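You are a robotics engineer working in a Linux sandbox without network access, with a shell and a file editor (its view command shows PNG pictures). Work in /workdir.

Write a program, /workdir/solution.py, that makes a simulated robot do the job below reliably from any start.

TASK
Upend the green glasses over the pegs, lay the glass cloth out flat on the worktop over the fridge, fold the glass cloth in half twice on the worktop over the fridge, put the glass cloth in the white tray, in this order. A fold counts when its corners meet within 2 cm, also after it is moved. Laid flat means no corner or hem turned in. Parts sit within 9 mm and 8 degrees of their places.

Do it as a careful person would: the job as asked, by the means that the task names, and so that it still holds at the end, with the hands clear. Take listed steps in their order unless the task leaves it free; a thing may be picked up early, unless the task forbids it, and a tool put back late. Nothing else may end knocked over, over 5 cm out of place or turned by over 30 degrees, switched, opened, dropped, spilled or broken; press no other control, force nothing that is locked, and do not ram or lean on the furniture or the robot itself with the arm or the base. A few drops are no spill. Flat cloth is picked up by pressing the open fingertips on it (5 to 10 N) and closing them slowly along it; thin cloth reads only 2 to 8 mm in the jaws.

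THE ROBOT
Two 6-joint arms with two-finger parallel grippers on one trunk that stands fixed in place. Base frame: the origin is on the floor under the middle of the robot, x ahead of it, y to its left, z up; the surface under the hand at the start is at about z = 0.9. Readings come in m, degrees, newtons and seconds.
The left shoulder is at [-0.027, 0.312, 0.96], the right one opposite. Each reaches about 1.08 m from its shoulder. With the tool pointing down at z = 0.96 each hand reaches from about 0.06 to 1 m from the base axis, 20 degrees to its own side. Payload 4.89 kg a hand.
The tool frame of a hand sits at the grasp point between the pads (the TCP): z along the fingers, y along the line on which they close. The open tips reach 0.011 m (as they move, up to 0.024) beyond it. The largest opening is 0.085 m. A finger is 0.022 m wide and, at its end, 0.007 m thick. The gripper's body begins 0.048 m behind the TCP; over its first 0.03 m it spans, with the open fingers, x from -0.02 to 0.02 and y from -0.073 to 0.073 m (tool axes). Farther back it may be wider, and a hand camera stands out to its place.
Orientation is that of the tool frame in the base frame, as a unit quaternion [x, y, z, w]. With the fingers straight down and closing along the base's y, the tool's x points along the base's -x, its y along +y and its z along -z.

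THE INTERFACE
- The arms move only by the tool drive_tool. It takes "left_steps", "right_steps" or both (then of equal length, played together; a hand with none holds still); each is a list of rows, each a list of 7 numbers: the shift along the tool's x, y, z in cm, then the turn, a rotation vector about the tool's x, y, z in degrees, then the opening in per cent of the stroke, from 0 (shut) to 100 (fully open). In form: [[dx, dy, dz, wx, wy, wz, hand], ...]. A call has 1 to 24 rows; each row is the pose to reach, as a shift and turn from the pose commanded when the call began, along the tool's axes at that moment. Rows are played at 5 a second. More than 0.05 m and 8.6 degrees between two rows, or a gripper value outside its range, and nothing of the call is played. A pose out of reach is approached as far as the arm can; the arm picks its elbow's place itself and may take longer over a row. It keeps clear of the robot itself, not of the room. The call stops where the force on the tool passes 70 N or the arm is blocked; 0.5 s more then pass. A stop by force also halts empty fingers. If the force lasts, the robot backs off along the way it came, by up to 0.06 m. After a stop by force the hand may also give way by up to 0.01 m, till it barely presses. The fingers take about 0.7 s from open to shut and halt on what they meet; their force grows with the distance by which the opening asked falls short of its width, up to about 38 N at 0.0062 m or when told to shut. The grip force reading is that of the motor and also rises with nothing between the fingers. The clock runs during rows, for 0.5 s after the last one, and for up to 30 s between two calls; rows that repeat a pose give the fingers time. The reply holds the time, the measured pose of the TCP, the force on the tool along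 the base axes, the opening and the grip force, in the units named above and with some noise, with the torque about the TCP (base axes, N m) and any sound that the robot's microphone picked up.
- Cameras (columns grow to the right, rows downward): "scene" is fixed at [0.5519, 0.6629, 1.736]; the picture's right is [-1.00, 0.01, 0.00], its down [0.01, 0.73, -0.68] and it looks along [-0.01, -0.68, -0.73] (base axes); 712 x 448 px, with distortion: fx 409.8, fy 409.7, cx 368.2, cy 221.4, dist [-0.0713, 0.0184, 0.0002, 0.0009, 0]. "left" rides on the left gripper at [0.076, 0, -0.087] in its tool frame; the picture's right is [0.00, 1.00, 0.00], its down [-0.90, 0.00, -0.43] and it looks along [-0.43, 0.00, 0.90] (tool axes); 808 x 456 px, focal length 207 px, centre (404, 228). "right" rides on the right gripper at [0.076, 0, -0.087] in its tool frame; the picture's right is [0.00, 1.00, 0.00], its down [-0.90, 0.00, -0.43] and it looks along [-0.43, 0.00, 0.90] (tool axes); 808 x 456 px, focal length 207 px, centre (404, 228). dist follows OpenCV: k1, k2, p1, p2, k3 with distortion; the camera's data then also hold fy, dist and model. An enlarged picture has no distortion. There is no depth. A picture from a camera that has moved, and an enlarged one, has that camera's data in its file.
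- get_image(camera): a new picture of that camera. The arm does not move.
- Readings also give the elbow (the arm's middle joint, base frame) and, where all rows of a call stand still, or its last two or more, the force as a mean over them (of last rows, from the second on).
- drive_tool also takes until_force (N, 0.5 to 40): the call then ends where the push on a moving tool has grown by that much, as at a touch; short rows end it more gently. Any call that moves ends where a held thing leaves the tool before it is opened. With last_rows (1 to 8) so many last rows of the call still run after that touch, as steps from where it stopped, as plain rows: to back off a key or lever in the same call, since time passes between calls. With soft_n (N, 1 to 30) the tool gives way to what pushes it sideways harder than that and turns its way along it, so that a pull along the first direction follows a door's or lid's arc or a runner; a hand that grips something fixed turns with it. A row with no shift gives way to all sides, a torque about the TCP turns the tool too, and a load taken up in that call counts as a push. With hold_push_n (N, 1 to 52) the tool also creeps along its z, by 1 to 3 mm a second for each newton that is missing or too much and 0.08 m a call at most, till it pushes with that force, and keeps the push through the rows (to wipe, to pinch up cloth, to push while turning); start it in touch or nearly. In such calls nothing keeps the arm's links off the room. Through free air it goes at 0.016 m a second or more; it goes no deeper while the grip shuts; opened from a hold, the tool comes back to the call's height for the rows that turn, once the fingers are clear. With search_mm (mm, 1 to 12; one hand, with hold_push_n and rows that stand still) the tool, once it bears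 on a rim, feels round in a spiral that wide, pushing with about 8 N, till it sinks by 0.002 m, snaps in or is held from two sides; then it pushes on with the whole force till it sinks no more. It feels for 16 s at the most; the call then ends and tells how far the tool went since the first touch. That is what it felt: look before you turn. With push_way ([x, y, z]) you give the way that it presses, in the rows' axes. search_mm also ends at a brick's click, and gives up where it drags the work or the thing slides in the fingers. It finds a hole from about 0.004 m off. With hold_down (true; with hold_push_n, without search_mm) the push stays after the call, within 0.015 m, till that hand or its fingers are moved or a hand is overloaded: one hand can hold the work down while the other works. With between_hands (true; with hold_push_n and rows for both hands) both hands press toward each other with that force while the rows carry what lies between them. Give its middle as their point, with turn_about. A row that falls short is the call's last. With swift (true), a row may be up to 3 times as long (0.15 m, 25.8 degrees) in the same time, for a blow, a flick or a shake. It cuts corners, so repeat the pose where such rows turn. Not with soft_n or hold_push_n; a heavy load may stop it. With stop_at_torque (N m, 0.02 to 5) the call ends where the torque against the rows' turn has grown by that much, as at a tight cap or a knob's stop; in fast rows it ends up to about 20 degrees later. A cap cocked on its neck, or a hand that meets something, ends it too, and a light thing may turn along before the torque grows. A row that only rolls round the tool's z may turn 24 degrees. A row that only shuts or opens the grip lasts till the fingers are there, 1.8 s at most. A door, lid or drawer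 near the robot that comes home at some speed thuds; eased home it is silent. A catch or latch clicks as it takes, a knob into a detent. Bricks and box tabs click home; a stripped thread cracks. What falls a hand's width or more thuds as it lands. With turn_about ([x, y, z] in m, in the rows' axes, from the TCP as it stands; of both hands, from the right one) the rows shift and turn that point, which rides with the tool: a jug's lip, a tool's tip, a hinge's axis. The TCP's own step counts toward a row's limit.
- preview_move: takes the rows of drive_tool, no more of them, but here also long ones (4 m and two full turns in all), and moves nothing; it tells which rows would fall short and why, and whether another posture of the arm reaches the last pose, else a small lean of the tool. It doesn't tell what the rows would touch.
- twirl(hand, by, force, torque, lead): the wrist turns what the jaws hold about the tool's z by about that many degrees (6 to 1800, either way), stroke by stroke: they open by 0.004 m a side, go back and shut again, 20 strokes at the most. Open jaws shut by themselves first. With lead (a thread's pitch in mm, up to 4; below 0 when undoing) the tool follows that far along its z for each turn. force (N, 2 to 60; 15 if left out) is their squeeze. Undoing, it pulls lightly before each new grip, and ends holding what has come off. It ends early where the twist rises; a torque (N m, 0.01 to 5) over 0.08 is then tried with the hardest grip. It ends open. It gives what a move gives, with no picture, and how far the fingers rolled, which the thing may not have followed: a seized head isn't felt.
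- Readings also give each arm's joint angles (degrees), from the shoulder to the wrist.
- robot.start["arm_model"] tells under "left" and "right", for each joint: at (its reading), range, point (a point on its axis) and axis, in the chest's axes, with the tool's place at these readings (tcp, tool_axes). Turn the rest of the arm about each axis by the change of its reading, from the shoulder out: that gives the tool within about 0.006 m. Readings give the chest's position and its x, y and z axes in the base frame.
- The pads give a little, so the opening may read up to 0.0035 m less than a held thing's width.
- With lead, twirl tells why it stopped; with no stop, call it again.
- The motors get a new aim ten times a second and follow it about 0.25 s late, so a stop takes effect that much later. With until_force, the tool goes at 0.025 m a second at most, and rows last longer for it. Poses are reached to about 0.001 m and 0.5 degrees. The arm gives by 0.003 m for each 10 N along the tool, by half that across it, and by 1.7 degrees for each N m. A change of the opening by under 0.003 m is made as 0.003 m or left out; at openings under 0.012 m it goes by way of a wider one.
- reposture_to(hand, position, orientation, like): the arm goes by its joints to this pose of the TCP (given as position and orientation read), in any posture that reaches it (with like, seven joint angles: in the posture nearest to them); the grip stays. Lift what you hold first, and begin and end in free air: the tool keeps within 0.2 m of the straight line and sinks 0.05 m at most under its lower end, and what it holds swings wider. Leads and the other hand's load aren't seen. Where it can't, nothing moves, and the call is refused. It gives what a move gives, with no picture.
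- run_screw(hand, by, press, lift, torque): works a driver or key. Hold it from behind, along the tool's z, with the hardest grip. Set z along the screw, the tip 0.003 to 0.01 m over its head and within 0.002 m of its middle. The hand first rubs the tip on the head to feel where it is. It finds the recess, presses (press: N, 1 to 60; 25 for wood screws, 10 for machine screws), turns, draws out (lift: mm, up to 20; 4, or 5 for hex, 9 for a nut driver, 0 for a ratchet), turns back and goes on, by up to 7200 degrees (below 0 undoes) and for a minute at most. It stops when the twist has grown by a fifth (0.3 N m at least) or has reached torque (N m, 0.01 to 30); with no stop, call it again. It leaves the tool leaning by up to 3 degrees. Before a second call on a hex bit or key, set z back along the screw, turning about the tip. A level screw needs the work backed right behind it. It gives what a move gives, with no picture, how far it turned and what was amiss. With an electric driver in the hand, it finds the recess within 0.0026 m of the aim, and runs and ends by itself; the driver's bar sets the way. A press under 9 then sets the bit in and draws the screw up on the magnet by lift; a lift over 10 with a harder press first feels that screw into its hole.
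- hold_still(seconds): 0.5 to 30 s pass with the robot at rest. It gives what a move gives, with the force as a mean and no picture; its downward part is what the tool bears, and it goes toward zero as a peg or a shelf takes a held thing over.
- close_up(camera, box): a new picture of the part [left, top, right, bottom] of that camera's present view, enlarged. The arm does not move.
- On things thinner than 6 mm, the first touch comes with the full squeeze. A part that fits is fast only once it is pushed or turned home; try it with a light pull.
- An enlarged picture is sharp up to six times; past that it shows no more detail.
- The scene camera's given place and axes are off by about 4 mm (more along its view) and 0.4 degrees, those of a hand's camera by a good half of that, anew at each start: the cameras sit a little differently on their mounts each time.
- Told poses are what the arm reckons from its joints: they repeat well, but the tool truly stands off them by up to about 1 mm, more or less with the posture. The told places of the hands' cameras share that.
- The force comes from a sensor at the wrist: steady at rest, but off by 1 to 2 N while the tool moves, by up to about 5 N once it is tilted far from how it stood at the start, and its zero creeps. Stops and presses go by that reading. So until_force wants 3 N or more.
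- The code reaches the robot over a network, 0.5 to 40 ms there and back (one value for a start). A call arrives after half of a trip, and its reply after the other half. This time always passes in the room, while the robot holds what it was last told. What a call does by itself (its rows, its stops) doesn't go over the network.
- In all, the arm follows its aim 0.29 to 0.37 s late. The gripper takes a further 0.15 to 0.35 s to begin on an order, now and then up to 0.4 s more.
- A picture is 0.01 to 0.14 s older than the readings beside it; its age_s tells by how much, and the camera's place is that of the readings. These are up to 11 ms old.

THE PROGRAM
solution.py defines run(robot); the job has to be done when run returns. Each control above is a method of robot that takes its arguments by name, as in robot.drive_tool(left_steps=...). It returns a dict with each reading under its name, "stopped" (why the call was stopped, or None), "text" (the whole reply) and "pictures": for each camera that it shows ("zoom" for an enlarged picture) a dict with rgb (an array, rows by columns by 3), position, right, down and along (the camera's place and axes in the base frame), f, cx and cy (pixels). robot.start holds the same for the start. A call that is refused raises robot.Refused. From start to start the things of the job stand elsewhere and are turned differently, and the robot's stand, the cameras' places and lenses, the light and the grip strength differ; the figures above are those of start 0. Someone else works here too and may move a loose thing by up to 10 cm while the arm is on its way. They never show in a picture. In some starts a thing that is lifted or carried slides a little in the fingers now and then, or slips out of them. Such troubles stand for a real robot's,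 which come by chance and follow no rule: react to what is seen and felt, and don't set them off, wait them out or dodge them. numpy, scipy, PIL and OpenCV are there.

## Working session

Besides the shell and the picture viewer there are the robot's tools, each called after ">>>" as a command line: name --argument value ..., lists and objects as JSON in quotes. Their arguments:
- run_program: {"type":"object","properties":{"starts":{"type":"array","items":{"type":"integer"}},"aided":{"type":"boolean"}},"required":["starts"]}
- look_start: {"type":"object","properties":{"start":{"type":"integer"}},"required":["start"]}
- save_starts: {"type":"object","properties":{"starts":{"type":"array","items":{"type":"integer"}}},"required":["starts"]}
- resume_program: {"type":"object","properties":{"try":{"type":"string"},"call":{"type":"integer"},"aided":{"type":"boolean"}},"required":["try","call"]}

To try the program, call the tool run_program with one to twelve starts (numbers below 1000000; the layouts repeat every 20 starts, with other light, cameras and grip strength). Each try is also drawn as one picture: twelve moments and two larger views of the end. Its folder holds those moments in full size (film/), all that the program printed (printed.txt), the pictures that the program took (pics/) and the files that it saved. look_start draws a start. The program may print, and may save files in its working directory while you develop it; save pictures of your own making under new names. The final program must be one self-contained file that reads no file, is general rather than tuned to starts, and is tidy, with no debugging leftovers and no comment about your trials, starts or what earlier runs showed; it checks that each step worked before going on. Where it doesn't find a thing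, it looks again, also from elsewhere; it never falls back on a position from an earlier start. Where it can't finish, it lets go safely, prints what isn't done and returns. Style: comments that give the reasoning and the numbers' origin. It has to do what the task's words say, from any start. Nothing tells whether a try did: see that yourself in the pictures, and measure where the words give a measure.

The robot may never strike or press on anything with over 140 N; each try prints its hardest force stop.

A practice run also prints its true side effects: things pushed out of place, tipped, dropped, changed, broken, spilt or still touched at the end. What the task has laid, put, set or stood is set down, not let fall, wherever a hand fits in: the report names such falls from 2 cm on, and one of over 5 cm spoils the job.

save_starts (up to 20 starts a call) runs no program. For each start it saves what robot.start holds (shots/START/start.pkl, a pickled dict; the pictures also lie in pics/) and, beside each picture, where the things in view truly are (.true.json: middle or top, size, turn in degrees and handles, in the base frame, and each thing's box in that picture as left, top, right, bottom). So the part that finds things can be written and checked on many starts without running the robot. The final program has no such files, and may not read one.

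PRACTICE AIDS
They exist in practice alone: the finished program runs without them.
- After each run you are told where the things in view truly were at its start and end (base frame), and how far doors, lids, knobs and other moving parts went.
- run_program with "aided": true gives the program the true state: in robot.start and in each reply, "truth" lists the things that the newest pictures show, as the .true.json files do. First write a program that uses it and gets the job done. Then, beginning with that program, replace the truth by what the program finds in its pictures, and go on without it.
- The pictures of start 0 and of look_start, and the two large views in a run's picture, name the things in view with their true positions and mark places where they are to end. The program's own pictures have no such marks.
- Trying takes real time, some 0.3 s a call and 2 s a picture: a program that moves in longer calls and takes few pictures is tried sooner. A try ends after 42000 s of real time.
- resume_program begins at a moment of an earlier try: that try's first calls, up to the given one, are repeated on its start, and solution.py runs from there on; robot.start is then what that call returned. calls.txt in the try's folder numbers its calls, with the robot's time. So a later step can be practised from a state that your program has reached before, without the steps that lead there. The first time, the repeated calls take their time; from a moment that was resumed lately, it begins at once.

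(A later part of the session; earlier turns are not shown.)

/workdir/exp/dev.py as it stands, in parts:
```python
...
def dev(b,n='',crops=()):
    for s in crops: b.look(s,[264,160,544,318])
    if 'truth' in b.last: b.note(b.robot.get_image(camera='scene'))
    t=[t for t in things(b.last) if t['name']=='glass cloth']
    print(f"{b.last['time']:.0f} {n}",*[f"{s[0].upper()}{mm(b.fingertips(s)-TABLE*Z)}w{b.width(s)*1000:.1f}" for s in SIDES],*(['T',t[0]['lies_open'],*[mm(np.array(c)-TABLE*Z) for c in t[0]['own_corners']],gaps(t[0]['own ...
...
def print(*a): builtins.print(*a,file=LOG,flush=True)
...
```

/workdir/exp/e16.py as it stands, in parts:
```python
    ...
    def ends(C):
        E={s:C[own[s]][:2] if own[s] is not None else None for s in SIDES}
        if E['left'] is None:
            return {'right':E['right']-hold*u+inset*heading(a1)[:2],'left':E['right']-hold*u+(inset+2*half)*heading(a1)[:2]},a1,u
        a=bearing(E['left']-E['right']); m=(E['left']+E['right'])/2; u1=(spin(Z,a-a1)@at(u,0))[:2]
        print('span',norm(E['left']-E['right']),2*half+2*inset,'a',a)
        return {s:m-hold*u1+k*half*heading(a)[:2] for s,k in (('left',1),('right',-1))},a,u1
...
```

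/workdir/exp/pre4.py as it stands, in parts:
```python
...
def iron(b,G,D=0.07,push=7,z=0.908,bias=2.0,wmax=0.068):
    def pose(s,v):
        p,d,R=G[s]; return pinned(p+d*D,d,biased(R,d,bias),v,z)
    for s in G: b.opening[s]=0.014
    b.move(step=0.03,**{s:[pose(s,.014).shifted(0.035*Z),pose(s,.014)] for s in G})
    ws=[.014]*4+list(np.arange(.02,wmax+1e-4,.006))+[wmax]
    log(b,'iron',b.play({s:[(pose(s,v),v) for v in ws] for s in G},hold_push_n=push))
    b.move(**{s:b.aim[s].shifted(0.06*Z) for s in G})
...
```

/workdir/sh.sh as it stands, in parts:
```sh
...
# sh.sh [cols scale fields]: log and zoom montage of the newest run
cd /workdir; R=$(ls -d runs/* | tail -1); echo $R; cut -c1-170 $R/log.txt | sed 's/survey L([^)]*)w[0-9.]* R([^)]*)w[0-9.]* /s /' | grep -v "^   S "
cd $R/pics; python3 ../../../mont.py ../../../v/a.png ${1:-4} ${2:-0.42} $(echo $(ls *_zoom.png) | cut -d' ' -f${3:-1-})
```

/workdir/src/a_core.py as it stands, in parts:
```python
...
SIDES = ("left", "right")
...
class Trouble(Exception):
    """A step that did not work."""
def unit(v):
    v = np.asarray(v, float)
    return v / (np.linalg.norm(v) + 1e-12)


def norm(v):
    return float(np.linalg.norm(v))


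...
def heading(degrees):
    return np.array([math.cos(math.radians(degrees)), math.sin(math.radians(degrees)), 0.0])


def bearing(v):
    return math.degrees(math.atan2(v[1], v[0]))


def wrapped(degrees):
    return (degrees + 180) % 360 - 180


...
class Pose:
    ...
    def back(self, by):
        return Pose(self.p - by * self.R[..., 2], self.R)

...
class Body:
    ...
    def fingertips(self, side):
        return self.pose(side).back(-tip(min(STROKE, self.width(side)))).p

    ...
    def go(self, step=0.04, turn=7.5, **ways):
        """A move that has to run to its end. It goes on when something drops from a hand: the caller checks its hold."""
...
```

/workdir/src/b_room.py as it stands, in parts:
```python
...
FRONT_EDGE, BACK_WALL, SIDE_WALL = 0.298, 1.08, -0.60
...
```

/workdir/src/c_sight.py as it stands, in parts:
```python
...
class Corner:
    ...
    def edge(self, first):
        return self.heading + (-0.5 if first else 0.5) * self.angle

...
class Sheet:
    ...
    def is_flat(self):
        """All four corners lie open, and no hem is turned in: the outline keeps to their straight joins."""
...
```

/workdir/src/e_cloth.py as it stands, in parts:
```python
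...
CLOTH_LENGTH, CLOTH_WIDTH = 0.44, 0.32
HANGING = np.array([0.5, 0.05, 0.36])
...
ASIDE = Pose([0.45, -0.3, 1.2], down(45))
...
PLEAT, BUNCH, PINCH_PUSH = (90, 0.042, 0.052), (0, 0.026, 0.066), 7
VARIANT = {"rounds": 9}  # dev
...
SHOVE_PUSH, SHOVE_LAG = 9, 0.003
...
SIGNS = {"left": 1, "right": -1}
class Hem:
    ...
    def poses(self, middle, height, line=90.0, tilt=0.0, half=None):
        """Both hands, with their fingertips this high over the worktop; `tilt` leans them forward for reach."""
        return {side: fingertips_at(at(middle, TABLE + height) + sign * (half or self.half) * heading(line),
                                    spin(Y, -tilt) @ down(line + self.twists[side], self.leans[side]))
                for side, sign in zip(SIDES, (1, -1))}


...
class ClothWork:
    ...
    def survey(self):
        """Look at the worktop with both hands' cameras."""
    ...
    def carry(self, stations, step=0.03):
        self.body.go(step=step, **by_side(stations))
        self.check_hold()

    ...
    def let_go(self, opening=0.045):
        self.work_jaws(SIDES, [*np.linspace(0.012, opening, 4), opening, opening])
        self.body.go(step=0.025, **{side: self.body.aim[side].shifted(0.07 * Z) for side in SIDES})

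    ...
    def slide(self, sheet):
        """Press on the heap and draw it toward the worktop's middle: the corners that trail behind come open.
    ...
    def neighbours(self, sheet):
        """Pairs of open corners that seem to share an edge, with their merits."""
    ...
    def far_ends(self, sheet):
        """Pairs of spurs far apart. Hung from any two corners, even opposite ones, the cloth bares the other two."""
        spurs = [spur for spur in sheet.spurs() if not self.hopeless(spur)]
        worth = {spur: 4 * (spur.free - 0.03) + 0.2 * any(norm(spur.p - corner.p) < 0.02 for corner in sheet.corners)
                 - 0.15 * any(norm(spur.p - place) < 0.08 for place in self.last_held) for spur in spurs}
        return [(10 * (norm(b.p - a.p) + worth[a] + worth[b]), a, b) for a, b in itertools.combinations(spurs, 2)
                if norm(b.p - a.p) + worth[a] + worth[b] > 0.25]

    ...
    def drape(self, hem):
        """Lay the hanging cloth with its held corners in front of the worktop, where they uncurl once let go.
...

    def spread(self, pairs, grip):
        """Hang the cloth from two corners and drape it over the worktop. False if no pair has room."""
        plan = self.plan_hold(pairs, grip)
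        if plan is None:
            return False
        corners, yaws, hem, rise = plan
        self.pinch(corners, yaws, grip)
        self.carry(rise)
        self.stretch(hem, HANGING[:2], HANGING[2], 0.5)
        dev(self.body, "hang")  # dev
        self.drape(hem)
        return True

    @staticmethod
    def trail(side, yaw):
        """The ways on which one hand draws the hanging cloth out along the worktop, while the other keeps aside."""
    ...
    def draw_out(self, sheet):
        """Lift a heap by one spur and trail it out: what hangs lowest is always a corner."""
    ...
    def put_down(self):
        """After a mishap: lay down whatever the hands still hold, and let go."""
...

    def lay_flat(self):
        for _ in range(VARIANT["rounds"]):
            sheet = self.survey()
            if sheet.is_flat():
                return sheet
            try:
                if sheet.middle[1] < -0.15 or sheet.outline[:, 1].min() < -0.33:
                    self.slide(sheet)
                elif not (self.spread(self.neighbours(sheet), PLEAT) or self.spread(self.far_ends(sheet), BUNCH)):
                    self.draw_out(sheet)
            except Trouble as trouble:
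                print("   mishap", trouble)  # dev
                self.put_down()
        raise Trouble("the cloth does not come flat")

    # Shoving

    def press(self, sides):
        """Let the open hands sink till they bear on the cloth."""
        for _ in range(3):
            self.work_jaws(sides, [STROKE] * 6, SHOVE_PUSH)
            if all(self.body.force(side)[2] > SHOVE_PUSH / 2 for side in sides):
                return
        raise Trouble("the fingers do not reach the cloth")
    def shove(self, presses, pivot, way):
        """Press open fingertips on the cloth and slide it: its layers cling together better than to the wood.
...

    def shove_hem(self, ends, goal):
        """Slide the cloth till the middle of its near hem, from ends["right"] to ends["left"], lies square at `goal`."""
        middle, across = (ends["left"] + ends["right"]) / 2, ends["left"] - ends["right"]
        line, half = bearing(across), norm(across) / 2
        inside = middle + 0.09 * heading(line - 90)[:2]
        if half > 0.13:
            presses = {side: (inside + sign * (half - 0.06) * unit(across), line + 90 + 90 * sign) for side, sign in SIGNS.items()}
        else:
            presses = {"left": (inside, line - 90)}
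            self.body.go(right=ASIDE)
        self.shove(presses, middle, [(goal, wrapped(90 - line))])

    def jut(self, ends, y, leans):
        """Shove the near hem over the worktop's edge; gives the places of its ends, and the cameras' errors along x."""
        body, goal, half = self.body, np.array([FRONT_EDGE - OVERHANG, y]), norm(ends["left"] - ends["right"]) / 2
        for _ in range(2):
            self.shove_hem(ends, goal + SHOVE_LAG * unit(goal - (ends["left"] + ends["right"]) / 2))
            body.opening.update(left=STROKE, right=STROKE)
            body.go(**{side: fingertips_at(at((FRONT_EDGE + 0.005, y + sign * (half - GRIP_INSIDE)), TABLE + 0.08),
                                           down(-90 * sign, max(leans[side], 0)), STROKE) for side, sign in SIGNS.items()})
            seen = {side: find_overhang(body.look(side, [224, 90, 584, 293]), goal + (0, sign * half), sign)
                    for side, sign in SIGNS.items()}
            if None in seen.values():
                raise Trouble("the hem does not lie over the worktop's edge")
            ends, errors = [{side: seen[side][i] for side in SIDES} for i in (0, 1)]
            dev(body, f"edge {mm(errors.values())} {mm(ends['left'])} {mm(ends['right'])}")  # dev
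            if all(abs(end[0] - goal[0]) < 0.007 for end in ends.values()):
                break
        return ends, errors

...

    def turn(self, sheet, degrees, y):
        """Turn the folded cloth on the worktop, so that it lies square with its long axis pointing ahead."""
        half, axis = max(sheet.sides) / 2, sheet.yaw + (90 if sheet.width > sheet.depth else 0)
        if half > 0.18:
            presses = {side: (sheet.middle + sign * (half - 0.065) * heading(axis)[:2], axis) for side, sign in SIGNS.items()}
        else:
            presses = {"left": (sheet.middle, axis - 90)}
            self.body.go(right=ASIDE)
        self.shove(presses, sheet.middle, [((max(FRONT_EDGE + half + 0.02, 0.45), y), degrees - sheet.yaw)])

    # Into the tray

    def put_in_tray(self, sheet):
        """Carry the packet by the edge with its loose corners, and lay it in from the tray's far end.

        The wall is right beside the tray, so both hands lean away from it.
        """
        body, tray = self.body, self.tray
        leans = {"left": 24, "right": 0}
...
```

```bash
cd /workdir && diff src_045/e_cloth.py src/e_cloth.py | head -150; ls runs/050_start33 runs/050_start33/pics | head -80
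```

```text
6c6
< SPREAD_Y, FIRST_FOLD = 0.1, np.array([0.42, -0.04])
---
> HANGING = np.array([0.5, 0.05, 0.36])
8a9
> ASIDE = Pose([0.45, -0.3, 1.2], down(45))
15,18c16,17
< PLEAT, FIN, BUNCH, PINCH_PUSH = (90, 0.042, 0.052), (0, 0.016, 0.054), (0, 0.026, 0.066), 7
< VARIANT = {"depth": 0.018, "pitch": 30, "carry": 0.026, "rounds": 9}  # dev
< # Once let go and smoothed, the tip lies this far ahead of where the fingers stood, and this far outside.
< FIN_AHEAD, FIN_OUTSIDE = 0.017, 0.008
---
> PLEAT, BUNCH, PINCH_PUSH = (90, 0.042, 0.052), (0, 0.026, 0.066), 7
> VARIANT = {"rounds": 9}  # dev
21c20,26
< LEFT_LEAN = 20
---
> # A hem that juts 18 mm over the worktop's edge droops by only 6 mm, so a finger gets under it. The
> # jaws take it 22 mm inside its corners, pointing 35 degrees forward: more, and the elbows fold up.
> OVERHANG, GRIP_INSIDE, SCOOP_TILT = 0.018, 0.022, 35
> # Pressed with 9 N, the cloth follows the fingers to within 3 mm.
> SHOVE_PUSH, SHOVE_LAG = 9, 0.003
> SLACK = {1: 0.004, 2: 0.010}
> SIGNS = {"left": 1, "right": -1}
44c49,54
<     return {side: [station[side] for station in stations] for side in SIDES}
---
>     return {side: [station[side] for station in stations] for side in stations[0]}
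> 
> 
> def lower_finger_at(place, R, opening):
>     """The pose that puts the tip of a tilted hand's lower pad there."""
>     return fingertips_at(place + opening / 2 * R[:, 1] * np.sign(R[2, 1]), R, opening)
73a84
>         self.tray = find_tray(pictures[1:], self.tray)
150,151c161,162
<     def stretch(self, hem, middle, height, longest):
<         """Part the hands till the edge pulls; ease it by the 4 mm that each hand runs on after that."""
---
>     def stretch(self, hem, middle, height, longest, tilt=0.0):
>         """Part the hands till the edge pulls; ease it by the 3 mm that each hand runs on after that."""
153c164
<         body.play(body.tracks(by_side([hem.poses(middle, height, half=longest / 2)]), 0.003), until_force=3)
---
>         body.play(body.tracks(by_side([hem.poses(middle, height, tilt=tilt, half=longest / 2)]), 0.0022), until_force=3)
155c166
<         hem.half = norm(body.fingertips("left") - body.fingertips("right")) / 2 - 0.004
---
>         hem.half = norm(body.fingertips("left") - body.fingertips("right")) / 2 - 0.003
159,160c170,171
<         self.work_jaws(SIDES, np.linspace(0.012, opening, 5))
<         self.body.go(step=0.025, **{side: self.body.aim[side].shifted(0.05 * Z) for side in SIDES})
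---
>         self.work_jaws(SIDES, [*np.linspace(0.012, opening, 4), opening, opening])
>         self.body.go(step=0.025, **{side: self.body.aim[side].shifted(0.07 * Z) for side in SIDES})
179,180c190,191
<     def plan_hold(self, pairs, grip, hanging):
<         """Of the ways to take a pair of corners and lift them to `hanging`, the best one that has room.
---
>     def plan_hold(self, pairs, grip):
>         """Of the ways to take a pair of corners, hang the cloth from them and drape it, the best one that has room.
182,183c193
<         pairs holds (merit, a, b), where a's first edge leads to b; `hanging(a, left_holds_a)` gives the
<         place and height to lift to and a further merit, or None if that choice of hands will not do.
---
>         pairs holds (merit, a, b), where a's first edge leads to b.
186,188c196,198
<         for (merit, a, b), left_holds_a in itertools.product(pairs, (True, False)):
<             goal = hanging(a, left_holds_a)
<             for flips in itertools.product((0, 180), repeat=2) if goal else ():
---
>         for (merit, a, b), left_holds_a, flips in itertools.product(pairs, (True, False), itertools.product((0, 180), repeat=2)):
>             turn = abs(wrapped(bearing(a.p - b.p) + (-90 if left_holds_a else 90)))
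>             if turn < 120:
190,191c200,201
<                 options.append((merit + goal[2] - sum(flips) / 900, a, b, left_holds_a, flips, goal))
<         for _, a, b, left_holds_a, flips, (middle, height, _) in sorted(options, key=lambda option: -option[0]):
---
>                 options.append((merit - sum(flips) / 900 - turn / 400, a, b, left_holds_a, flips))
>         for _, a, b, left_holds_a, flips in sorted(options, key=lambda option: -option[0]):
195c205
<             if abs(hem.line - 90) > 120 or hem.half < 0.09:
---
>             if hem.half < 0.09:
199,201c209,212
<             rise = [hem.poses(hem.middle + share * (middle - hem.middle), up, hem.line + turn * (90 - hem.line))
<                     for share, up, turn in ((0, 0.06, 0), (0.5, 0.45 * height, 0.1), (0.8, 0.72 * height, 0.55), (1, height, 1))]
<             ways = {side: self.approach(corners[side], yaws[side], grip)[::3] + by_side(rise)[side] for side in SIDES}
---
>             rise = [hem.poses(hem.middle + share * (HANGING[:2] - hem.middle), up * HANGING[2], hem.line + turn * (90 - hem.line))
>                     for share, up, turn in ((0, 0.17, 0), (0.5, 0.45, 0.1), (0.8, 0.72, 0.55), (1, 1, 1))]
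>             onward = by_side(rise + self.draping(hem, CLOTH_WIDTH)[::3])
>             ways = {side: self.approach(corners[side], yaws[side], grip)[::3] + onward[side] for side in SIDES}
205c216
<                 return corners, yaws, hem, rise, left_holds_a
---
>                 return corners, yaws, hem, rise
229a241,267
>     @staticmethod
>     def draping(hem, drop):
>         """The way on which cloth that hangs this far is laid toward the robot, till the hands are past the front edge.
> 
>         A hem that lands curled under stays so, for cloth clings to cloth; so it is first drawn along
>         while it barely touches, and then laid down at 45 degrees.
>         """
>         start = min(0.28 + drop, 0.68)
>         return [hem.poses((x, HANGING[1]), up, tilt=tilt) for x, up, tilt in (
>             (start, drop, 200 * (start - 0.55)), (start - 0.1, drop - 0.08, 10), (0.305, 0.05, 0), (0.26, 0.008, 0))]
> 
>     def drape(self, hem):
>         """Lay the hanging cloth with its held corners in front of the worktop, where they uncurl once let go.
> 
>         Then it is shoved back, and the worktop's edge smooths them.
>         """
>         # The span tells which edge is held.
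>         drop = CLOTH_WIDTH if hem.half > 0.15 else CLOTH_LENGTH
>         self.carry(self.draping(hem, drop))
>         dev(self.body, "laid")  # dev
>         self.last_held = [self.body.fingertips(side)[:2] + (0.09, 0) for side in SIDES]
>         self.let_go()
>         dev(self.body, "let go")  # dev
>         middle = np.array([0.13 + drop, HANGING[1]])
>         presses = {side: (middle + (0, sign * max(hem.half - 0.03, 0.09)), -90 * sign) for side, sign in SIGNS.items()}
>         self.shove(presses, middle, [(middle + (0.11, 0), 0)])
> 
231,234c269,270
<         """Hang the cloth from two corners and draw it down over the worktop. False if no pair has room."""
<         body = self.body
<         plan = self.plan_hold(pairs, grip, lambda a, left_holds_a: (
<             np.array([0.5, SPREAD_Y]), 0.36, -1.0 * (left_holds_a and not a.long_first)))
---
>         """Hang the cloth from two corners and drape it over the worktop. False if no pair has room."""
>         plan = self.plan_hold(pairs, grip)
237c273
<         corners, yaws, hem, rise, toward_robot = plan
---
>         corners, yaws, hem, rise = plan
240,264c276,278
<         self.stretch(hem, (0.5, SPREAD_Y), 0.36, 0.5)
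<         dev(body, "hang")  # dev
<         # The span tells which edge is held. A hem that lands curled under stays so, for cloth clings to
<         # cloth; so it is first drawn along while it barely touches, and then laid down at 45 degrees.
<         if 2 * hem.half < 0.3:
<             toward_robot, y, stations = False, 0.06, ((0.25, 0.45, 0), (0.36, 0.37, 0), (0.68, 0.05, 8), (0.73, 0.007, 0))
<         elif toward_robot and grip is PLEAT:
<             y, stations = SPREAD_Y, ((0.76, 0.32, 20), (0.66, 0.24, 10), (0.465, 0.05, 0), (0.41, 0.007, 0))
<         else:
<             toward_robot, y, stations = False, SPREAD_Y, ((0.27, 0.32, 0), (0.39, 0.24, 0), (0.585, 0.05, 0), (0.64, 0.007, 0))
<         forward = -1 if toward_robot else 1
<         outs = {side: unit([forward, sign, 0]) for side, sign in zip(SIDES, (1, -1))}ls: cannot access 'runs/050_start33': No such file or directory
ls: cannot access 'runs/050_start33/pics': No such file or directory
```

```bash
cd /workdir && sed -n 262,300p src_045/e_cloth.py; ls runs/050_start45 runs/050_start45/pics | head -90; ls -d runs/042*
```

```text
        shifts = [0.0] * 5 + [*np.linspace(0.004, grip[2] / 2 + 0.02, 9)] + [grip[2] / 2 + 0.02]
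        body.play({side: [(body.aim[side].back(tip(opening) - tip(0)).shifted(shift * outs[side]), opening)
                          for opening, shift in zip(openings, shifts)] for side in SIDES}, hold_push_n=4)
        return True

    @staticmethod
    def trail(side, yaw):
        """The ways on which one hand draws the hanging cloth out along the worktop, while the other keeps aside."""
        sign = 1 if side == "left" else -1
        R = down(wrapped(180 * round((yaw + 90 * sign) / 180) - 90 * sign))
        return {side: [fingertips_at(at(xy, TABLE + height), R) for xy, height in (((0.45, -0.08 * sign), 0.4), ((0.5, 0.29 * sign), 0.007))],
                SIDES[sign > 0]: [Pose([0.45, -0.42 * sign, 1.22], down())]}

    def lay_trail(self, side):
        ways = self.trail(side, bearing(-self.body.aim[side].R[:, 0]))
        self.body.go(**{other: way for other, way in ways.items() if other != side})
        self.body.go(**{side: ways[side]})
        self.last_held = [self.body.fingertips(side)[:2]]
        self.work_jaws([side], np.linspace(0.012, 0.045, 5))

    def draw_out(self, sheet):
        """Lift a heap by one spur and trail it out: what hangs lowest is always a corner."""
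        for spur, side, flip in itertools.product(sheet.spurs(), SIDES, (0, 180)):
            yaw = wrapped(spur.heading + flip)
            ways, lift = self.trail(side, yaw), fingertips_at(at(spur.p, TABLE + 0.15), down(yaw))
            ways[side][:0] = self.approach(spur, yaw, BUNCH)[::3] + [lift]
            if not self.hopeless(spur) and self.body.room(ways, BUNCH[2], self.posts) > 0.012:
                self.body.go(**{other: way for other, way in ways.items() if other != side})
                self.pinch({side: spur}, {side: yaw}, BUNCH)
                self.body.go(**{side: lift})
                return self.lay_trail(side)
        self.slide(sheet)

    def put_down(self):
        """After a mishap: lay down whatever the hands still hold, and let go."""
        body = self.body
        body.note(body.robot.hold_still(seconds=0.5))
        holding = [side for side in SIDES if self.holds(side)]
        if not holding:
runs/050_start45:
calls.txt
film
film.png
log.txt
pics
printed.txt
solution.py
truth.jsonl

runs/050_start45/pics:
000_left.json
000_left.png
000_right.json
000_right.png
000_scene.json
000_scene.png
004_zoom.json
004_zoom.png
006_zoom.json
006_zoom.png
009_right.json
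009_right.png
011_right.json
011_right.png
025_right.json
025_right.png
035_right.json
035_right.png
037_right.json
037_right.png
046_zoom.json
046_zoom.png
048_zoom.json
048_zoom.png
051_right.json
051_right.png
053_right.json
053_right.png
066_right.json
066_right.png
077_right.json
077_right.png
079_right.json
079_right.png
087_zoom.json
087_zoom.png
089_zoom.json
089_zoom.png
091_right.json
091_right.png
094_right.json
094_right.png
106_right.json
106_right.png
116_right.json
116_right.png
118_right.json
118_right.png
126_zoom.json
126_zoom.png
128_zoom.json
128_zoom.png
130_right.json
130_right.png
132_right.json
132_right.png
144_right.json
144_right.png
153_right.json
153_right.png
155_right.json
155_right.png
162_zoom.json
162_zoom.png
164_zoom.json
164_zoom.png
167_right.json
167_right.png
169_right.json
169_right.png
180_right.json
180_right.png
189_right.json
189_right.png
191_right.json
191_right.png
198_zoom.json
198_zoom.png
200_zoom.json
runs/042_start32
runs/042_start33
runs/042_start34
runs/042_start35
runs/042_start36
runs/042_start37
runs/042_start38
runs/042_start39
runs/042_start40
runs/042_start41
runs/042_start42
runs/042_start43
```

```bash
cd /workdir && for d in runs/042*; do echo "== $d"; sed -n '/== flat/,/== fold1/p' $d/log.txt | grep -v "tip\|option\|span" | cut -c1-190 | sed -n '7,16p'; done | head -130
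```

```text
== runs/042_start32
   dent 37 -53
352 pinched L(595,-120,1)w2.4 R(419,-252,1)w2.0 T 0.46 (424,-268,1) (614,-126,3) (641,-31,3) (372,-159,1) 
362 hang L(499,269,358)w2.4 R(501,-72,357)w2.0 T 0.2 (514,-70,345) (509,279,334) (474,347,123) (487,-88,99) 
371 laid L(629,257,3)w2.4 R(628,-56,4)w2.0 T 0.91 (649,-56,1) (651,276,3) (381,341,1) (375,-97,1) 
   S 0.965 (433,305,428,308) (388,-99)51S89 (693,-113)127L74 (696,316)-138S89 (389,334)-45L87
378 survey L(570,210,334)w0.0 R(562,-230,325)w0.0 T 1.0 (697,-110,1) (699,320,3) (387,337,1) (387,-99,1) 
   dent 8 -60
== fold1
== runs/042_start33
   dent 25 -58
344 pinched L(603,-124,1)w2.8 R(433,-258,1)w2.0 T 0.47 (436,-273,1) (618,-126,1) (640,-35,2) (367,-156,1) 
354 hang L(503,274,357)w2.4 R(501,-73,357)w2.0 T 0.17 (507,-66,340) (512,286,347) (468,336,105) (485,-88,85) 
363 laid L(629,260,3)w2.8 R(628,-57,4)w2.0 T 0.91 (643,-60,1) (640,274,1) (371,331,1) (378,-108,1) 
   S 0.924 (433,289,420,304) (406,-119)55S90 (693,311)-131S87 (389,316)-45L90
370 survey L(569,210,334)w0.0 R(561,-231,324)w0.0 T 0.97 (693,-114,1) (691,309,3) (384,314,1) (401,-123,1) 
   dent 8 -20
382 pinched L(417,288,1)w2.0 R(428,-87,1)w1.6 T 0.93 (694,-120,2) (677,302,3) (405,292,0) (416,-101,1) 
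387 hang L(501,290,357)w1.6 R(501,-88,356)w1.2 T 0.15 (497,-138,96) (488,279,83) (476,286,354) (488,-96,313) 
   mishap the cloth is not in the fingers
== runs/042_start34
   dent 20 -60
353 pinched L(599,-118,0)w2.6 R(437,-262,1)w0.0 T 0.48 (438,-275,1) (617,-126,1) (636,-26,2) (366,-163,1) 
366 pinched L(599,-118,0)w2.6 R(436,-265,1)w1.6 T 0.48 (434,-278,1) (617,-126,1) (636,-26,2) (366,-163,1) 
376 hang L(500,265,358)w2.6 R(502,-68,358)w1.6 T 0.17 (530,-83,343) (516,274,354) (494,340,123) (528,-80,86) 
384 laid L(628,252,3)w2.6 R(629,-51,4)w1.6 T 0.87 (662,-67,11) (645,261,1) (381,331,2) (394,-109,1) 
   S 0.923 (431,292,419,303) (424,-116)53S89 (697,306)-136S90 (394,315)-41L88
392 survey L(571,210,335)w0.0 R(562,-229,326)w0.0 T 0.97 (720,-118,1) (700,304,2) (391,314,2) (422,-120,1) 
   dent 11 -17
406 pinched L(420,294,1)w1.6 R(450,-83,1)w1.3 T 0.95 (720,-120,1) (688,302,2) (412,294,0) (438,-97,1) 
419 pinched L(419,294,1)w1.6 R(450,-77,1)w1.9 T 0.94 (709,-128,1) (683,295,2) (412,295,0) (438,-93,1) 
== runs/042_start35
   dent 30 -54
338 pinched L(593,-119,1)w1.9 R(431,-256,1)w1.9 T 0.46 (433,-273,1) (611,-128,3) (641,-34,2) (369,-159,1) 
348 hang L(503,270,358)w2.4 R(501,-70,358)w1.9 T 0.18 (504,-67,335) (518,280,336) (463,333,120) (469,-100,116) 
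357 laid L(628,257,3)w2.4 R(629,-56,4)w1.9 T 0.82 (630,-53,1) (652,272,3) (381,328,1) (437,-83,1) 
   S 0.913 (423,272,434,308) (413,-94)49S71 (685,-118)124L72 (698,318)-132S84 (390,329)-45L88
364 survey L(569,211,334)w0.0 R(560,-230,325)w0.0 T 0.97 (689,-114,1) (699,322,4) (386,333,1) (441,-81,1) 
   dent 6 -22
380 pinched L(420,299,1)w4.0 R(437,-59,3)w2.4 T 0.92 (685,-111,1) (680,324,4) (407,312,1) (456,-70,1) 
   mishap the cloth is not in the fingers
   S 0.52 (339,213,430,172) (314,-268)26S92 (429,51)-35L45
== runs/042_start36
   dent 29 -56
345 pinched L(597,-116,1)w2.6 R(436,-258,1)w2.0 T 0.47 (438,-272,0) (615,-125,2) (636,-26,2) (366,-163,1) 
357 hang L(500,279,360)w2.6 R(500,-79,360)w2.0 T 0.16 (503,-65,337) (510,285,343) (485,356,118) (494,-72,81) 
365 laid L(630,265,3)w2.6 R(629,-67,6)w2.0 T 0.91 (631,-65,1) (647,277,1) (384,343,3) (377,-92,1) 
   S 0.955 (433,287,426,301) (379,-95)50S89 (690,318)-128S60 (541,388)-144S35 (390,338)-46L90
372 survey L(571,210,334)w0.0 R(559,-228,324)w0.0 T 0.99 (659,-100,1) (695,322,3) (390,341,3) (379,-96,1) 
   dent 7 -61
389 pinched L(420,308,1)w0.0 R(409,-61,1)w4.0 T 0.96 (671,-110,1) (686,317,3) (411,325,1) (395,-76,1) 
402 pinched L(441,290,1)w2.6 R(408,-61,1)w0.0 T 0.91 (663,-109,1) (675,317,3) (438,308,1) (393,-78,1) 
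   mishap the cloth is not in the fingers
== runs/042_start37
   dent 27 -58
370 pinched L(596,-121,1)w2.4 R(437,-257,1)w1.5 T 0.47 (435,-270,1) (615,-127,3) (638,-28,3) (363,-158,1) 
380 hang L(500,263,357)w2.4 R(500,-65,358)w1.5 T 0.18 (518,-81,339) (514,275,335) (489,330,121) (474,-100,106) 
388 laid L(629,251,3)w2.4 R(629,-49,4)w1.5 T 0.88 (651,-61,11) (652,269,3) (384,335,1) (380,-103,1) 
   S 0.956 (436,308,433,309) (391,-102)50S90 (698,-116)128L67 (697,319)-132S54 (389,335)-45L89
396 survey L(571,210,335)w0.0 R(560,-231,324)w0.0 T 1.0 (699,-116,4) (698,320,3) (385,336,1) (387,-105,1) 
   dent 11 -14
== fold1
== runs/042_start38
   dent 33 -56
386 pinched L(593,-128,1)w2.9 R(421,-255,1)w2.0 T 0.46 (423,-264,1) (613,-138,3) (642,-46,2) (367,-150,1) 
396 hang L(502,269,359)w2.9 R(500,-72,357)w2.0 T 0.18 (505,-65,343) (502,272,337) (473,346,123) (485,-81,89) 
405 laid L(630,258,3)w2.9 R(629,-56,3)w2.0 T 0.91 (631,-56,1) (644,274,2) (381,342,1) (376,-96,1) 
   S 0.971 (435,303,430,297) (382,-90)46S88 (684,-117)124L74 (693,315)-125S41 (399,346)-48L78
412 survey L(570,209,333)w0.0 R(560,-232,324)w0.0 T 0.99 (692,-112,1) (697,318,5) (399,346,1) (385,-90,1) 
   dent 9 -59
== fold1
== runs/042_start39
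   dent 34 -61
342 pinched L(597,-126,2)w2.4 R(432,-263,1)w0.0 T 0.48 (430,-274,1) (612,-135,1) (638,-17,4) (367,-166,1) 
355 pinched L(597,-126,2)w2.4 R(435,-266,1)w2.0 T 0.48 (432,-279,1) (612,-135,1) (638,-17,4) (367,-168,1) 
365 hang L(501,270,357)w2.4 R(500,-71,357)w2.0 T 0.17 (504,-89,338) (518,275,345) (439,325,111) (483,-92,92) 
373 laid L(628,257,3)w2.4 R(630,-56,4)w2.0 T 0.89 (638,-78,1) (648,263,1) (382,343,2) (367,-95,1) 
   S 0.947 (434,306,410,308) (370,-89)47S90 (676,-105)133L41 (695,305)-142S89 (390,345)-49L89
380 survey L(570,210,334)w0.0 R(558,-228,325)w0.0 T 0.99 (679,-107,1) (697,305,3) (387,346,1) (368,-90,1) 
   dent 14 -47
393 pinched L(415,317,1)w0.0 R(401,-60,1)w1.5 T 0.94 (663,-129,1) (686,297,3) (409,322,1) (386,-71,1) 
405 pinched L(419,306,1)w2.0 R(401,-60,1)w1.5 T 0.95 (662,-129,1) (685,297,3) (412,318,0) (386,-71,1) 
== runs/042_start40
   dent 42 -56
346 pinched L(590,-130,0)w2.9 R(444,-261,1)w0.0 T 0.43 (442,-273,1) (611,-138,3) (640,-43,2) (370,-173,1) 
360 pinched L(590,-130,0)w2.9 R(445,-262,2)w1.9 T 0.43 (444,-278,1) (611,-138,3) (640,-43,2) (370,-173,1) 
370 hang L(503,262,358)w2.9 R(499,-63,358)w1.9 T 0.16 (496,-85,352) (508,271,338) (467,323,113) (460,-106,112) 
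378 laid L(628,248,3)w2.9 R(629,-49,4)w1.9 T 0.88 (625,-71,3) (643,263,2) (378,327,1) (379,-110,1) 
   S 0.958 (433,307,418,311) (391,-119)52S90 (686,307)-133S88 (374,316)-45L89
385 survey L(570,210,335)w0.0 R(559,-230,325)w0.0 T 1.0 (681,-116,14) (690,310,7) (378,319,1) (392,-118,1) 
   dent 10 -25
398 pinched L(407,288,1)w0.0 R(418,-83,2)w2.4 T 0.97 (679,-123,15) (681,306,7) (402,294,1) (408,-99,1) 
412 pinched L(411,279,1)w1.9 R(418,-82,2)w2.4 T 0.95 (679,-118,16) (672,311,7) (407,291,1) (408,-98,1) 
== runs/042_start41
   dent 6 -47
   S 0.434 (178,345,57,344) (439,-258)84L98 (624,-105)139S86 (631,80)-133L77 (338,-112)-4S56
353 survey L(571,210,334)w0.0 R(559,-230,326)w0.0 T 0.47 (439,-265,1) (625,-110,3) (644,21,1) (367,-127,1) 
   dent 4 -80
368 pinched L(600,46,4)w5.1 R(380,-113,2)w4.8 T 0.46 (431,-270,1) (633,-101,3) (637,19,16) (379,-124,1) 
376 hang L(500,267,356)w2.6 R(500,-67,358)w4.8 T 0.25 (507,-138,232) (534,277,204) (529,297,353) (506,-76,356) 
384 laid L(423,254,6)w2.6 R(421,-52,3)w4.8 T 0.58 (542,-157,1) (586,278,2) (463,285,13) (428,-61,2) 
   S 0.62 (407,179,427,190) (544,-151)123L92 (579,275)-139S87
394 survey L(571,209,334)w0.0 R(562,-230,324)w0.0 T 0.65 (546,-157,1) (580,276,3) (453,291,9) (410,-78,1) 
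   dent 4 -33
== runs/042_start42
   dent 27 -56
347 pinched L(591,-129,1)w2.0 R(422,-254,1)w1.2 T 0.47 (420,-262,0) (611,-135,3) (642,-31,3) (370,-152,1) 
359 pinched L(591,-129,1)w2.0 R(419,-253,1)w2.0 T 0.47 (418,-263,1) (611,-135,3) (642,-31,3) (370,-152,1) 
369 hang L(503,272,356)w2.4 R(500,-74,358)w1.6 T 0.17 (505,-84,339) (517,285,336) (479,365,126) (501,-67,79) 
378 laid L(630,259,4)w2.4 R(630,-58,5)w1.6 T 0.92 (643,-79,1) (651,277,3) (378,341,2) (387,-99,1) 
   S 0.946 (432,300,427,303) (411,-116)53S89 (712,-106)138L50 (694,322)-129S84 (390,315)-44L90
385 survey L(570,210,334)w0.0 R(561,-231,325)w0.0 T 1.0 (718,-107,1) (698,326,3) (388,317,2) (411,-118,1) 
   dent 8 -18
== fold1
== runs/042_start43
   dent 36 -55
346 pinched L(596,-120,1)w2.8 R(431,-260,1)w2.1 T 0.45 (435,-273,1) (618,-128,3) (642,-50,2) (368,-161,1) 
356 hang L(502,271,357)w2.8 R(502,-72,357)w2.1 T 0.17 (512,-68,344) (513,279,339) (462,338,112) (493,-84,87) 
364 laid L(628,256,3)w2.8 R(628,-56,4)w2.1 T 0.91 (649,-58,1) (645,271,1) (378,338,1) (378,-101,1) 
   S 0.957 (435,306,425,303) (390,-107)49S89 (695,-120)127L66 (691,307)-133S87 (390,328)-45L89
372 survey L(568,211,335)w0.0 R(559,-231,324)w0.0 T 1.0 (701,-114,1) (694,313,3) (388,332,1) (389,-106,1) 
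   dent 7 -17
== fold1
```

```bash
cd /workdir && for d in runs/050*; do echo "== $d"; sed -n '/== flat/,$p' $d/log.txt | grep "pinched\|mishap\|hang\|laid\|let go\|shoved" | cut -c1-170 | sed '/shoved/q' | sed 's/L([^)]*)w/Lw/; s/R([^)]*)w/Rw/'; done | sed -n '36,120p'
```

```text
363 let go Lw45.2 Rw44.9 T 0.64 (286,-156,-105) (290,253,-150) (451,304,1) (498,-132,1) 
370 shoved Lw85.5 Rw86.1 T 0.98 (299,-168,3) (294,257,-45) (559,304,1) (605,-131,1) 
== runs/050_start50
350 pinched Lw2.7 Rw2.0 T 0.47 (442,-277,1) (615,-124,2) (634,-25,2) (367,-168,1) 
363 hang Lw2.7 Rw2.0 T 0.17 (511,-118,346) (506,230,342) (484,295,121) (490,-133,90) 
368 laid Lw2.7 Rw2.0 T 0.79 (277,-120,-1) (269,232,-6) (461,306,1) (505,-130,1) 
373 let go Lw44.8 Rw44.8 T 0.39 (252,-193,-888) (226,149,-885) (282,303,-899) (361,-73,-899) 
380 shoved Lw86.0 Rw86.0 T 0.39 (252,-193,-888) (226,149,-885) (282,303,-899) (361,-73,-899) 
== runs/050_start51
397 pinched Lw2.2 Rw1.9 T 0.45 (439,-270,1) (607,-141,1) (642,-47,3) (365,-161,1) 
410 hang Lw2.2 Rw1.9 T 0.19 (511,-118,347) (515,223,356) (497,291,128) (485,-140,105) 
415 laid Lw2.2 Rw1.9 T 0.73 (270,-117,-5) (275,221,5) (440,295,1) (482,-139,1) 
419 let go Lw45.5 Rw45.1 T 0.57 (285,-155,-140) (284,264,-154) (447,297,1) (463,-138,1) 
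426 shoved Lw85.5 Rw85.5 T 0.9 (282,-158,-28) (287,263,-46) (554,297,1) (572,-135,1) 
== runs/050_start52
322 pinched Lw2.4 Rw2.0 T 0.45 (423,-271,1) (614,-132,1) (645,-60,2) (361,-153,1) 
335 hang Lw2.4 Rw2.0 T 0.18 (507,-116,345) (509,227,341) (465,306,141) (493,-119,90) 
340 laid Lw2.4 Rw2.0 T 0.77 (269,-119,-7) (273,227,-6) (447,310,1) (509,-121,1) 
344 let go Lw45.6 Rw44.8 T 0.28 (241,-145,-875) (255,185,-899) (287,310,-895) (377,-53,-899) 
352 shoved Lw86.4 Rw86.0 T 0.28 (241,-145,-875) (255,185,-899) (287,310,-895) (377,-53,-899) 
== runs/050_start53
340 pinched Lw2.3 Rw2.1 T 0.46 (434,-275,0) (617,-129,1) (642,-38,1) (368,-163,1) 
352 hang Lw2.3 Rw2.1 T 0.17 (508,-118,347) (517,228,348) (428,280,124) (494,-128,89) 
357 laid Lw2.3 Rw2.1 T 0.8 (269,-118,-4) (279,229,-2) (465,306,1) (511,-131,1) 
361 let go Lw45.2 Rw44.7 T 0.63 (279,-160,-104) (290,248,-153) (446,305,1) (498,-130,1) 
369 shoved Lw85.5 Rw86.1 T 0.97 (300,-174,2) (289,251,-44) (555,303,1) (605,-130,1) 
== runs/050_start54
345 pinched Lw2.9 Rw2.5 T 0.47 (423,-265,1) (616,-134,1) (643,-40,2) (369,-152,1) 
358 hang Lw2.9 Rw2.5 T 0.18 (506,-112,345) (508,223,346) (491,299,131) (490,-132,92) 
363 laid Lw2.9 Rw2.5 T 0.77 (268,-112,-9) (268,222,-6) (464,300,1) (502,-131,1) 
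367 let go Lw44.6 Rw45.4 T 0.6 (282,-162,-116) (284,255,-153) (447,304,1) (487,-133,1) 
374 shoved Lw85.3 Rw85.7 T 0.95 (288,-169,1) (285,257,-45) (555,302,1) (595,-129,1) 
== runs/050_start58
349 pinched Lw2.9 Rw2.1 T 0.47 (433,-281,0) (617,-124,1) (634,-23,2) (364,-174,1) 
361 hang Lw2.9 Rw2.1 T 0.16 (510,-119,346) (511,231,355) (450,286,114) (493,-132,89) 
366 laid Lw2.9 Rw2.1 T 0.81 (269,-117,-5) (272,228,1) (467,308,1) (517,-131,1) 
371 let go Lw45.2 Rw44.8 T 0.66 (277,-163,-96) (287,253,-139) (458,306,1) (505,-131,1) 
380 shoved Lw85.7 Rw86.4 T 0.99 (307,-171,1) (272,254,-25) (565,305,1) (611,-131,1) 
```

View /workdir/runs/050_start45/film.png

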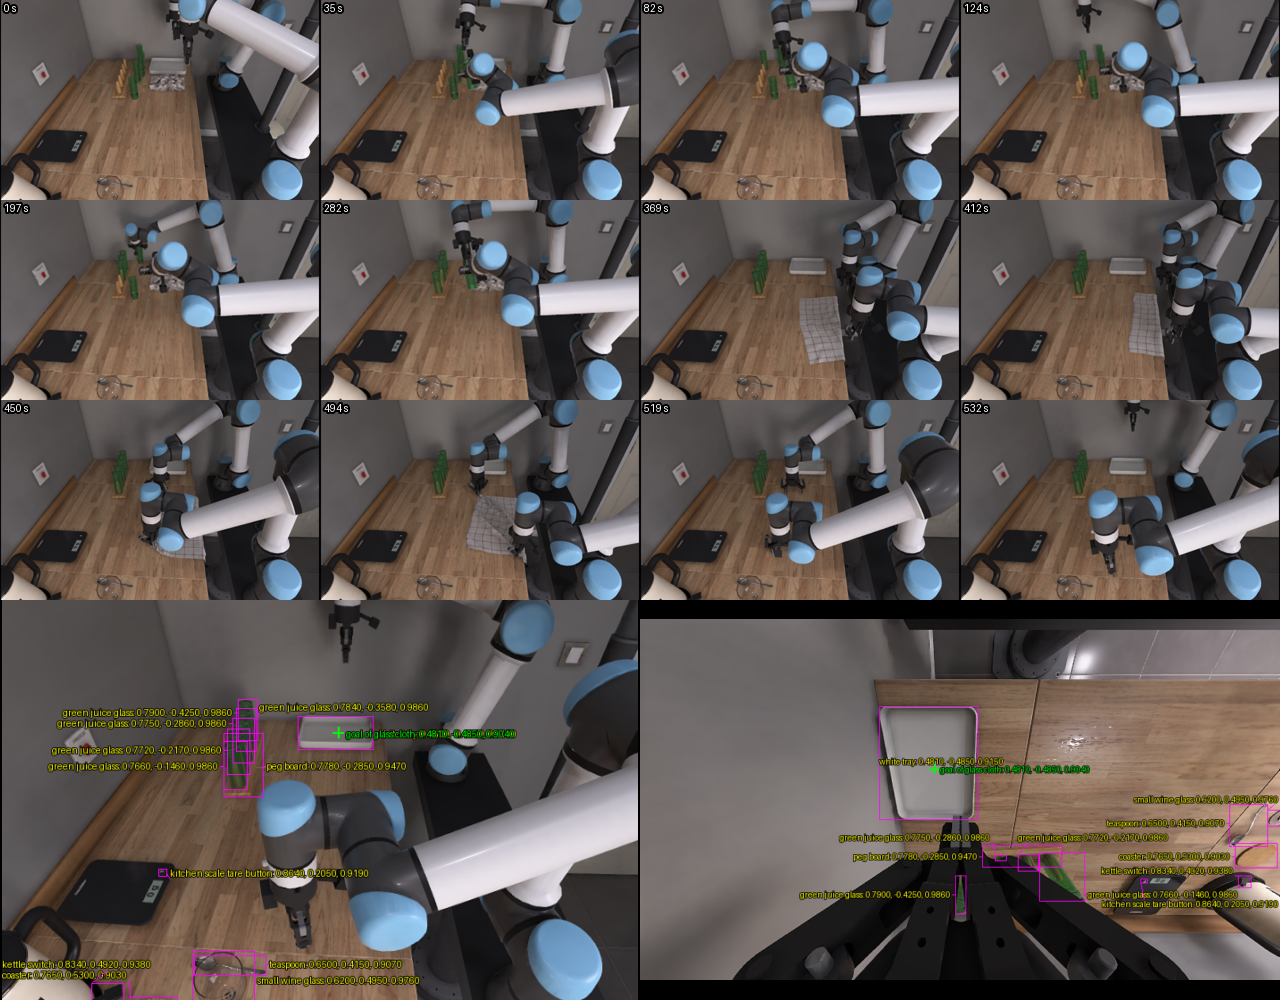

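```bash
cd /workdir && cp -r src src_050 && python3 - <<'EOF'
import re
p='src/e_cloth.py'; s=open(p).read()
a=s.index('    @staticmethod\n    def draping'); b=s.index('    def spread(self')
s=s[:a]+'''    @staticmethod
    def draping(hem):
        """The way on which the hanging cloth is laid toward the robot; the span tells which edge is held.

        A hem that lands curled under stays so, for cloth clings to cloth; so it is first drawn along
        while it barely touches, and then laid down at 45 degrees.
        """
        start, drop, y = (0.69, CLOTH_WIDTH, HANGING[1]) if hem.half > 0.15 else (0.75, CLOTH_LENGTH, 0.11)
        return [hem.poses((x, y), up, tilt=tilt) for x, up, tilt in (
            (start, drop, 25), (start - 0.1, drop - 0.08, 12), (0.395, 0.05, 0), (0.35, 0.008, 0))]

'''+s[b:]
s=s.replace("self.draping(hem, CLOTH_WIDTH)[::3]","self.draping(hem)[::3]")
s=s.replace('''        dev(self.body, "hang")  # dev
        self.drape(hem)
''','''        dev(self.body, "hang")  # dev
        self.carry(self.draping(hem))
        dev(self.body, "laid")  # dev
        self.last_held = [self.body.fingertips(side)[:2] for side in SIDES]
        self.let_go()
''')
s=s.replace("HANGING = np.array([0.5, 0.05, 0.36])","HANGING = np.array([0.5, 0.06, 0.36])")
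a=s.index('    def lay_flat(self)'); b=s.index('    # Shoving')
s=s[:a]+'''    def iron(self, sheet):
        """Press by the far hem, push all the rest over the front edge and draw it back.

        Pleats and turned-in corners drop open as they hang. The hands press throughout: on its own, a
        cloth that overhangs by half slides off.
        """
        far = {"left": sheet.ends[3].p, "right": sheet.ends[2].p}
        self.shove_hem(far, -0.08, [(FRONT_EDGE + 0.145, HANGING[1])] * 2 + [(0.67, HANGING[1])])

    def lay_flat(self):
        """Work on the cloth till it lies flat with a long hem in front."""
        ironed = 0
        for _ in range(VARIANT["rounds"]):
            sheet, just_ironed = self.survey(), ironed % 2
            if sheet.is_flat() and sheet.width > sheet.depth:
                return sheet
            try:
                if sheet.middle[1] < -0.15 or sheet.outline[:, 1].min() < -0.33:
                    self.slide(sheet)
                elif sheet.area > 0.6 * CLOTH_LENGTH * CLOTH_WIDTH and ironed < 6:
                    if sheet.depth > sheet.width or just_ironed:
                        self.turn(sheet, -90, HANGING[1])
                    else:
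                        self.iron(sheet)
                    ironed += sheet.width > sheet.depth
                elif self.spread(self.neighbours(sheet), PLEAT) or self.spread(self.far_ends(sheet), BUNCH):
                    ironed = 0
                else:
                    self.draw_out(sheet)
            except Trouble as trouble:
                print("   mishap", trouble)  # dev
                self.put_down()
        raise Trouble("the cloth does not come flat")

'''+s[b:]
a=s.index('    def shove_hem(self'); b=s.index('    def jut(self')
s=s[:a]+'''    def shove_hem(self, ends, ahead, goals):
        """Press this far ahead of a hem, which runs from ends["right"] to ends["left"]; slide its middle to the goals, square."""
        middle, across = (ends["left"] + ends["right"]) / 2, ends["left"] - ends["right"]
        line, half = bearing(across), norm(across) / 2
        inside = middle + ahead * heading(line - 90)[:2]
        if half > 0.13:
            presses = {side: (inside + sign * (half - 0.06) * unit(across), line + 90 + 90 * sign) for side, sign in SIGNS.items()}
        else:
            presses = {"left": (inside, line - 90)}
            self.body.go(right=ASIDE)
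        self.shove(presses, middle, [(goal, wrapped(90 - line)) for goal in goals])

'''+s[b:]
s=s.replace('''self.shove_hem(ends, goal + SHOVE_LAG * unit(goal - (ends["left"] + ends["right"]) / 2))''','''self.shove_hem(ends, 0.09, [goal + SHOVE_LAG * unit(goal - (ends["left"] + ends["right"]) / 2)])''')
a=s.index('    def turn(self'); b=s.index('    # Into the tray')
s=s[:a]+'''    def turn(self, sheet, degrees, y):
        """Turn the cloth on the worktop, by a quarter or a half, so that it ends square and clear of the front edge."""
        half, axis = max(sheet.sides) / 2, sheet.yaw + (90 if sheet.width > sheet.depth else 0)
        if half > 0.18:
            # The left hand takes the end that is on the left before the turn, or will be after it.
            arm = (half - 0.065) * heading(axis if sheet.width > sheet.depth else axis + 180)[:2]
            presses = {side: (sheet.middle + sign * arm, axis) for side, sign in SIGNS.items()}
        else:
            presses = {"left": (sheet.middle, axis - 90)}
            self.body.go(right=ASIDE)
        self.shove(presses, sheet.middle, [((max(FRONT_EDGE + half + 0.02, 0.45), y), degrees - sheet.yaw)])

'''+s[b:]
open(p,'w').write(s)
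EOF
cat t_dry2.py; cat mk.sh; cat tools.py | head -40
```

```text
# offline: run the cloth motions on a fake robot that follows every row
from t_v import *
st=pickle.load(open('shots/0/start.pkl','rb'))
ns['mm']=lambda p:np.round(np.array(list(p))*1000); ns['dev']=lambda *a,**k:None; ns['dev_sheet']=lambda *a:None
class Rb:
    start=st; Refused=KeyError
    def __init__(s): s.B=None
    def preview_move(s,**k): return {'text':'every row is in reach'}
    def drive_tool(s,**k):
        out={'stopped':None}
        for side in SIDES:
            rows=k.get(side+'_steps')
            if not rows: continue
            assert len(rows)<=24; prev=np.zeros(7); A=s.B.aim[side]; q=s.B.joints(side)[None]
            for r in map(np.array,rows):
                d=norm(r[:3]-prev[:3]); t=np.degrees((Rotation.from_rotvec(np.radians(prev[3:6])).inv()*Rotation.from_rotvec(np.radians(r[3:6]))).magnitude())
                if d>5 or t>8.6: print('   ROW',side,round(d,1),round(t,1))
                prev=r; P=A@Pose(r[:3]/100,Rotation.from_rotvec(np.radians(r[3:6])).as_matrix()); q,ok=s.B.arms[side].solve(stack([P]),q)
            if not ok[0]: print('   unsound',side,P.p.round(2),np.degrees(q).round())
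            J=np.array(s.B.last[side+'_joint angles']); J[s.B.arms[side].used]=np.degrees(q[0])
            out.update({side+'_position':P.p,side+'_orientation':Rotation.from_matrix(P.R).as_quat(),side+'_width':max(.002,r[6]/100*STROKE),side+'_joint angles':J,side+'_contact_force':[0,0,9]})
        return out
if __name__=='__main__':
  for s in (32,35):
    n,a,b=surveys(42,s)[1]; S=sheet(a,b,s%20); R=Rb(); B=R.B=Body(R); W=ClothWork(B,None,[]); W.withdraw(); B.look=lambda *a:None; W.sharpened=lambda c,p,r:c
    W.stretch=lambda *a:None
    print(s,W.spread(W.neighbours(S),PLEAT)); W.withdraw()
#!/bin/bash
# mk.sh [experiment]: joins the parts (and an experiment's run) into solution.py
cd /workdir; cat src/*.py $@ > solution.py; python3 -m py_compile solution.py
import json,glob,pickle,sys,cv2,numpy as np
ns={}
for f in sorted(glob.glob('/workdir/src/*.py')): exec(compile(open(f).read(),f,'exec'),ns)
globals().update({k:v for k,v in ns.items() if not k.startswith('__')})
def load(f):
    f=f.replace('.png','').replace('.json','')
    d=json.load(open(f+'.json')); d['rgb']=cv2.imread(f+'.png')[:,:,::-1]
    return Picture(d)
def draw(im,pic,pts,col=(0,255,255),k=1,closed=True):
    px=(pic.pixels(pts)+0.5)*k-0.5
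    cv2.polylines(im,[np.round(px*16).astype(np.int32)],closed,col,1,cv2.LINE_AA,4)
def ring(c,r,n=40):
    a=np.linspace(0,2*np.pi,n,endpoint=False); return np.array(c)+r*np.c_[np.cos(a),np.sin(a),0*a]
def big(pic,k=2):
    return cv2.resize(pic.rgb[:,:,::-1],None,fx=k,fy=k,interpolation=cv2.INTER_CUBIC)
def truth(s):
    T={}
    for c in ['scene','right','left']:
        for t in json.load(open(f'/workdir/shots/{s%20}/pics/000_{c}.true.json'))['things']:
            T[t['name']+str(t.get('centre',''))]=t
    T=list(T.values())
    return dict(glasses=np.array([t['centre'] for t in T if 'juice' in t['name']]),board=[t for t in T if t['name']=='peg board'][0],tray=[t for t in T if t['name']=='white tray'][0])
def plan(pic,x0,x1,y0,y1,k=2000,z=0.901):
    """rectified top view: image right=+y, down=+x"""
    yy,xx=np.meshgrid(np.arange(y0,y1,1/k),np.arange(x0,x1,1/k))
    m=pic.pixels(np.stack([xx,yy,0*xx+z],-1)).astype(np.float32)
    return cv2.remap(pic.rgb[:,:,::-1],m[...,0],m[...,1],cv2.INTER_CUBIC)
def pics(run,kind=''):
    return [f for f in sorted(glob.glob(f'/workdir/runs/{run:03d}_*/pics/*{kind}*.png'),key=lambda f:int(f.split('/')[-1].split('_')[0]))]
```

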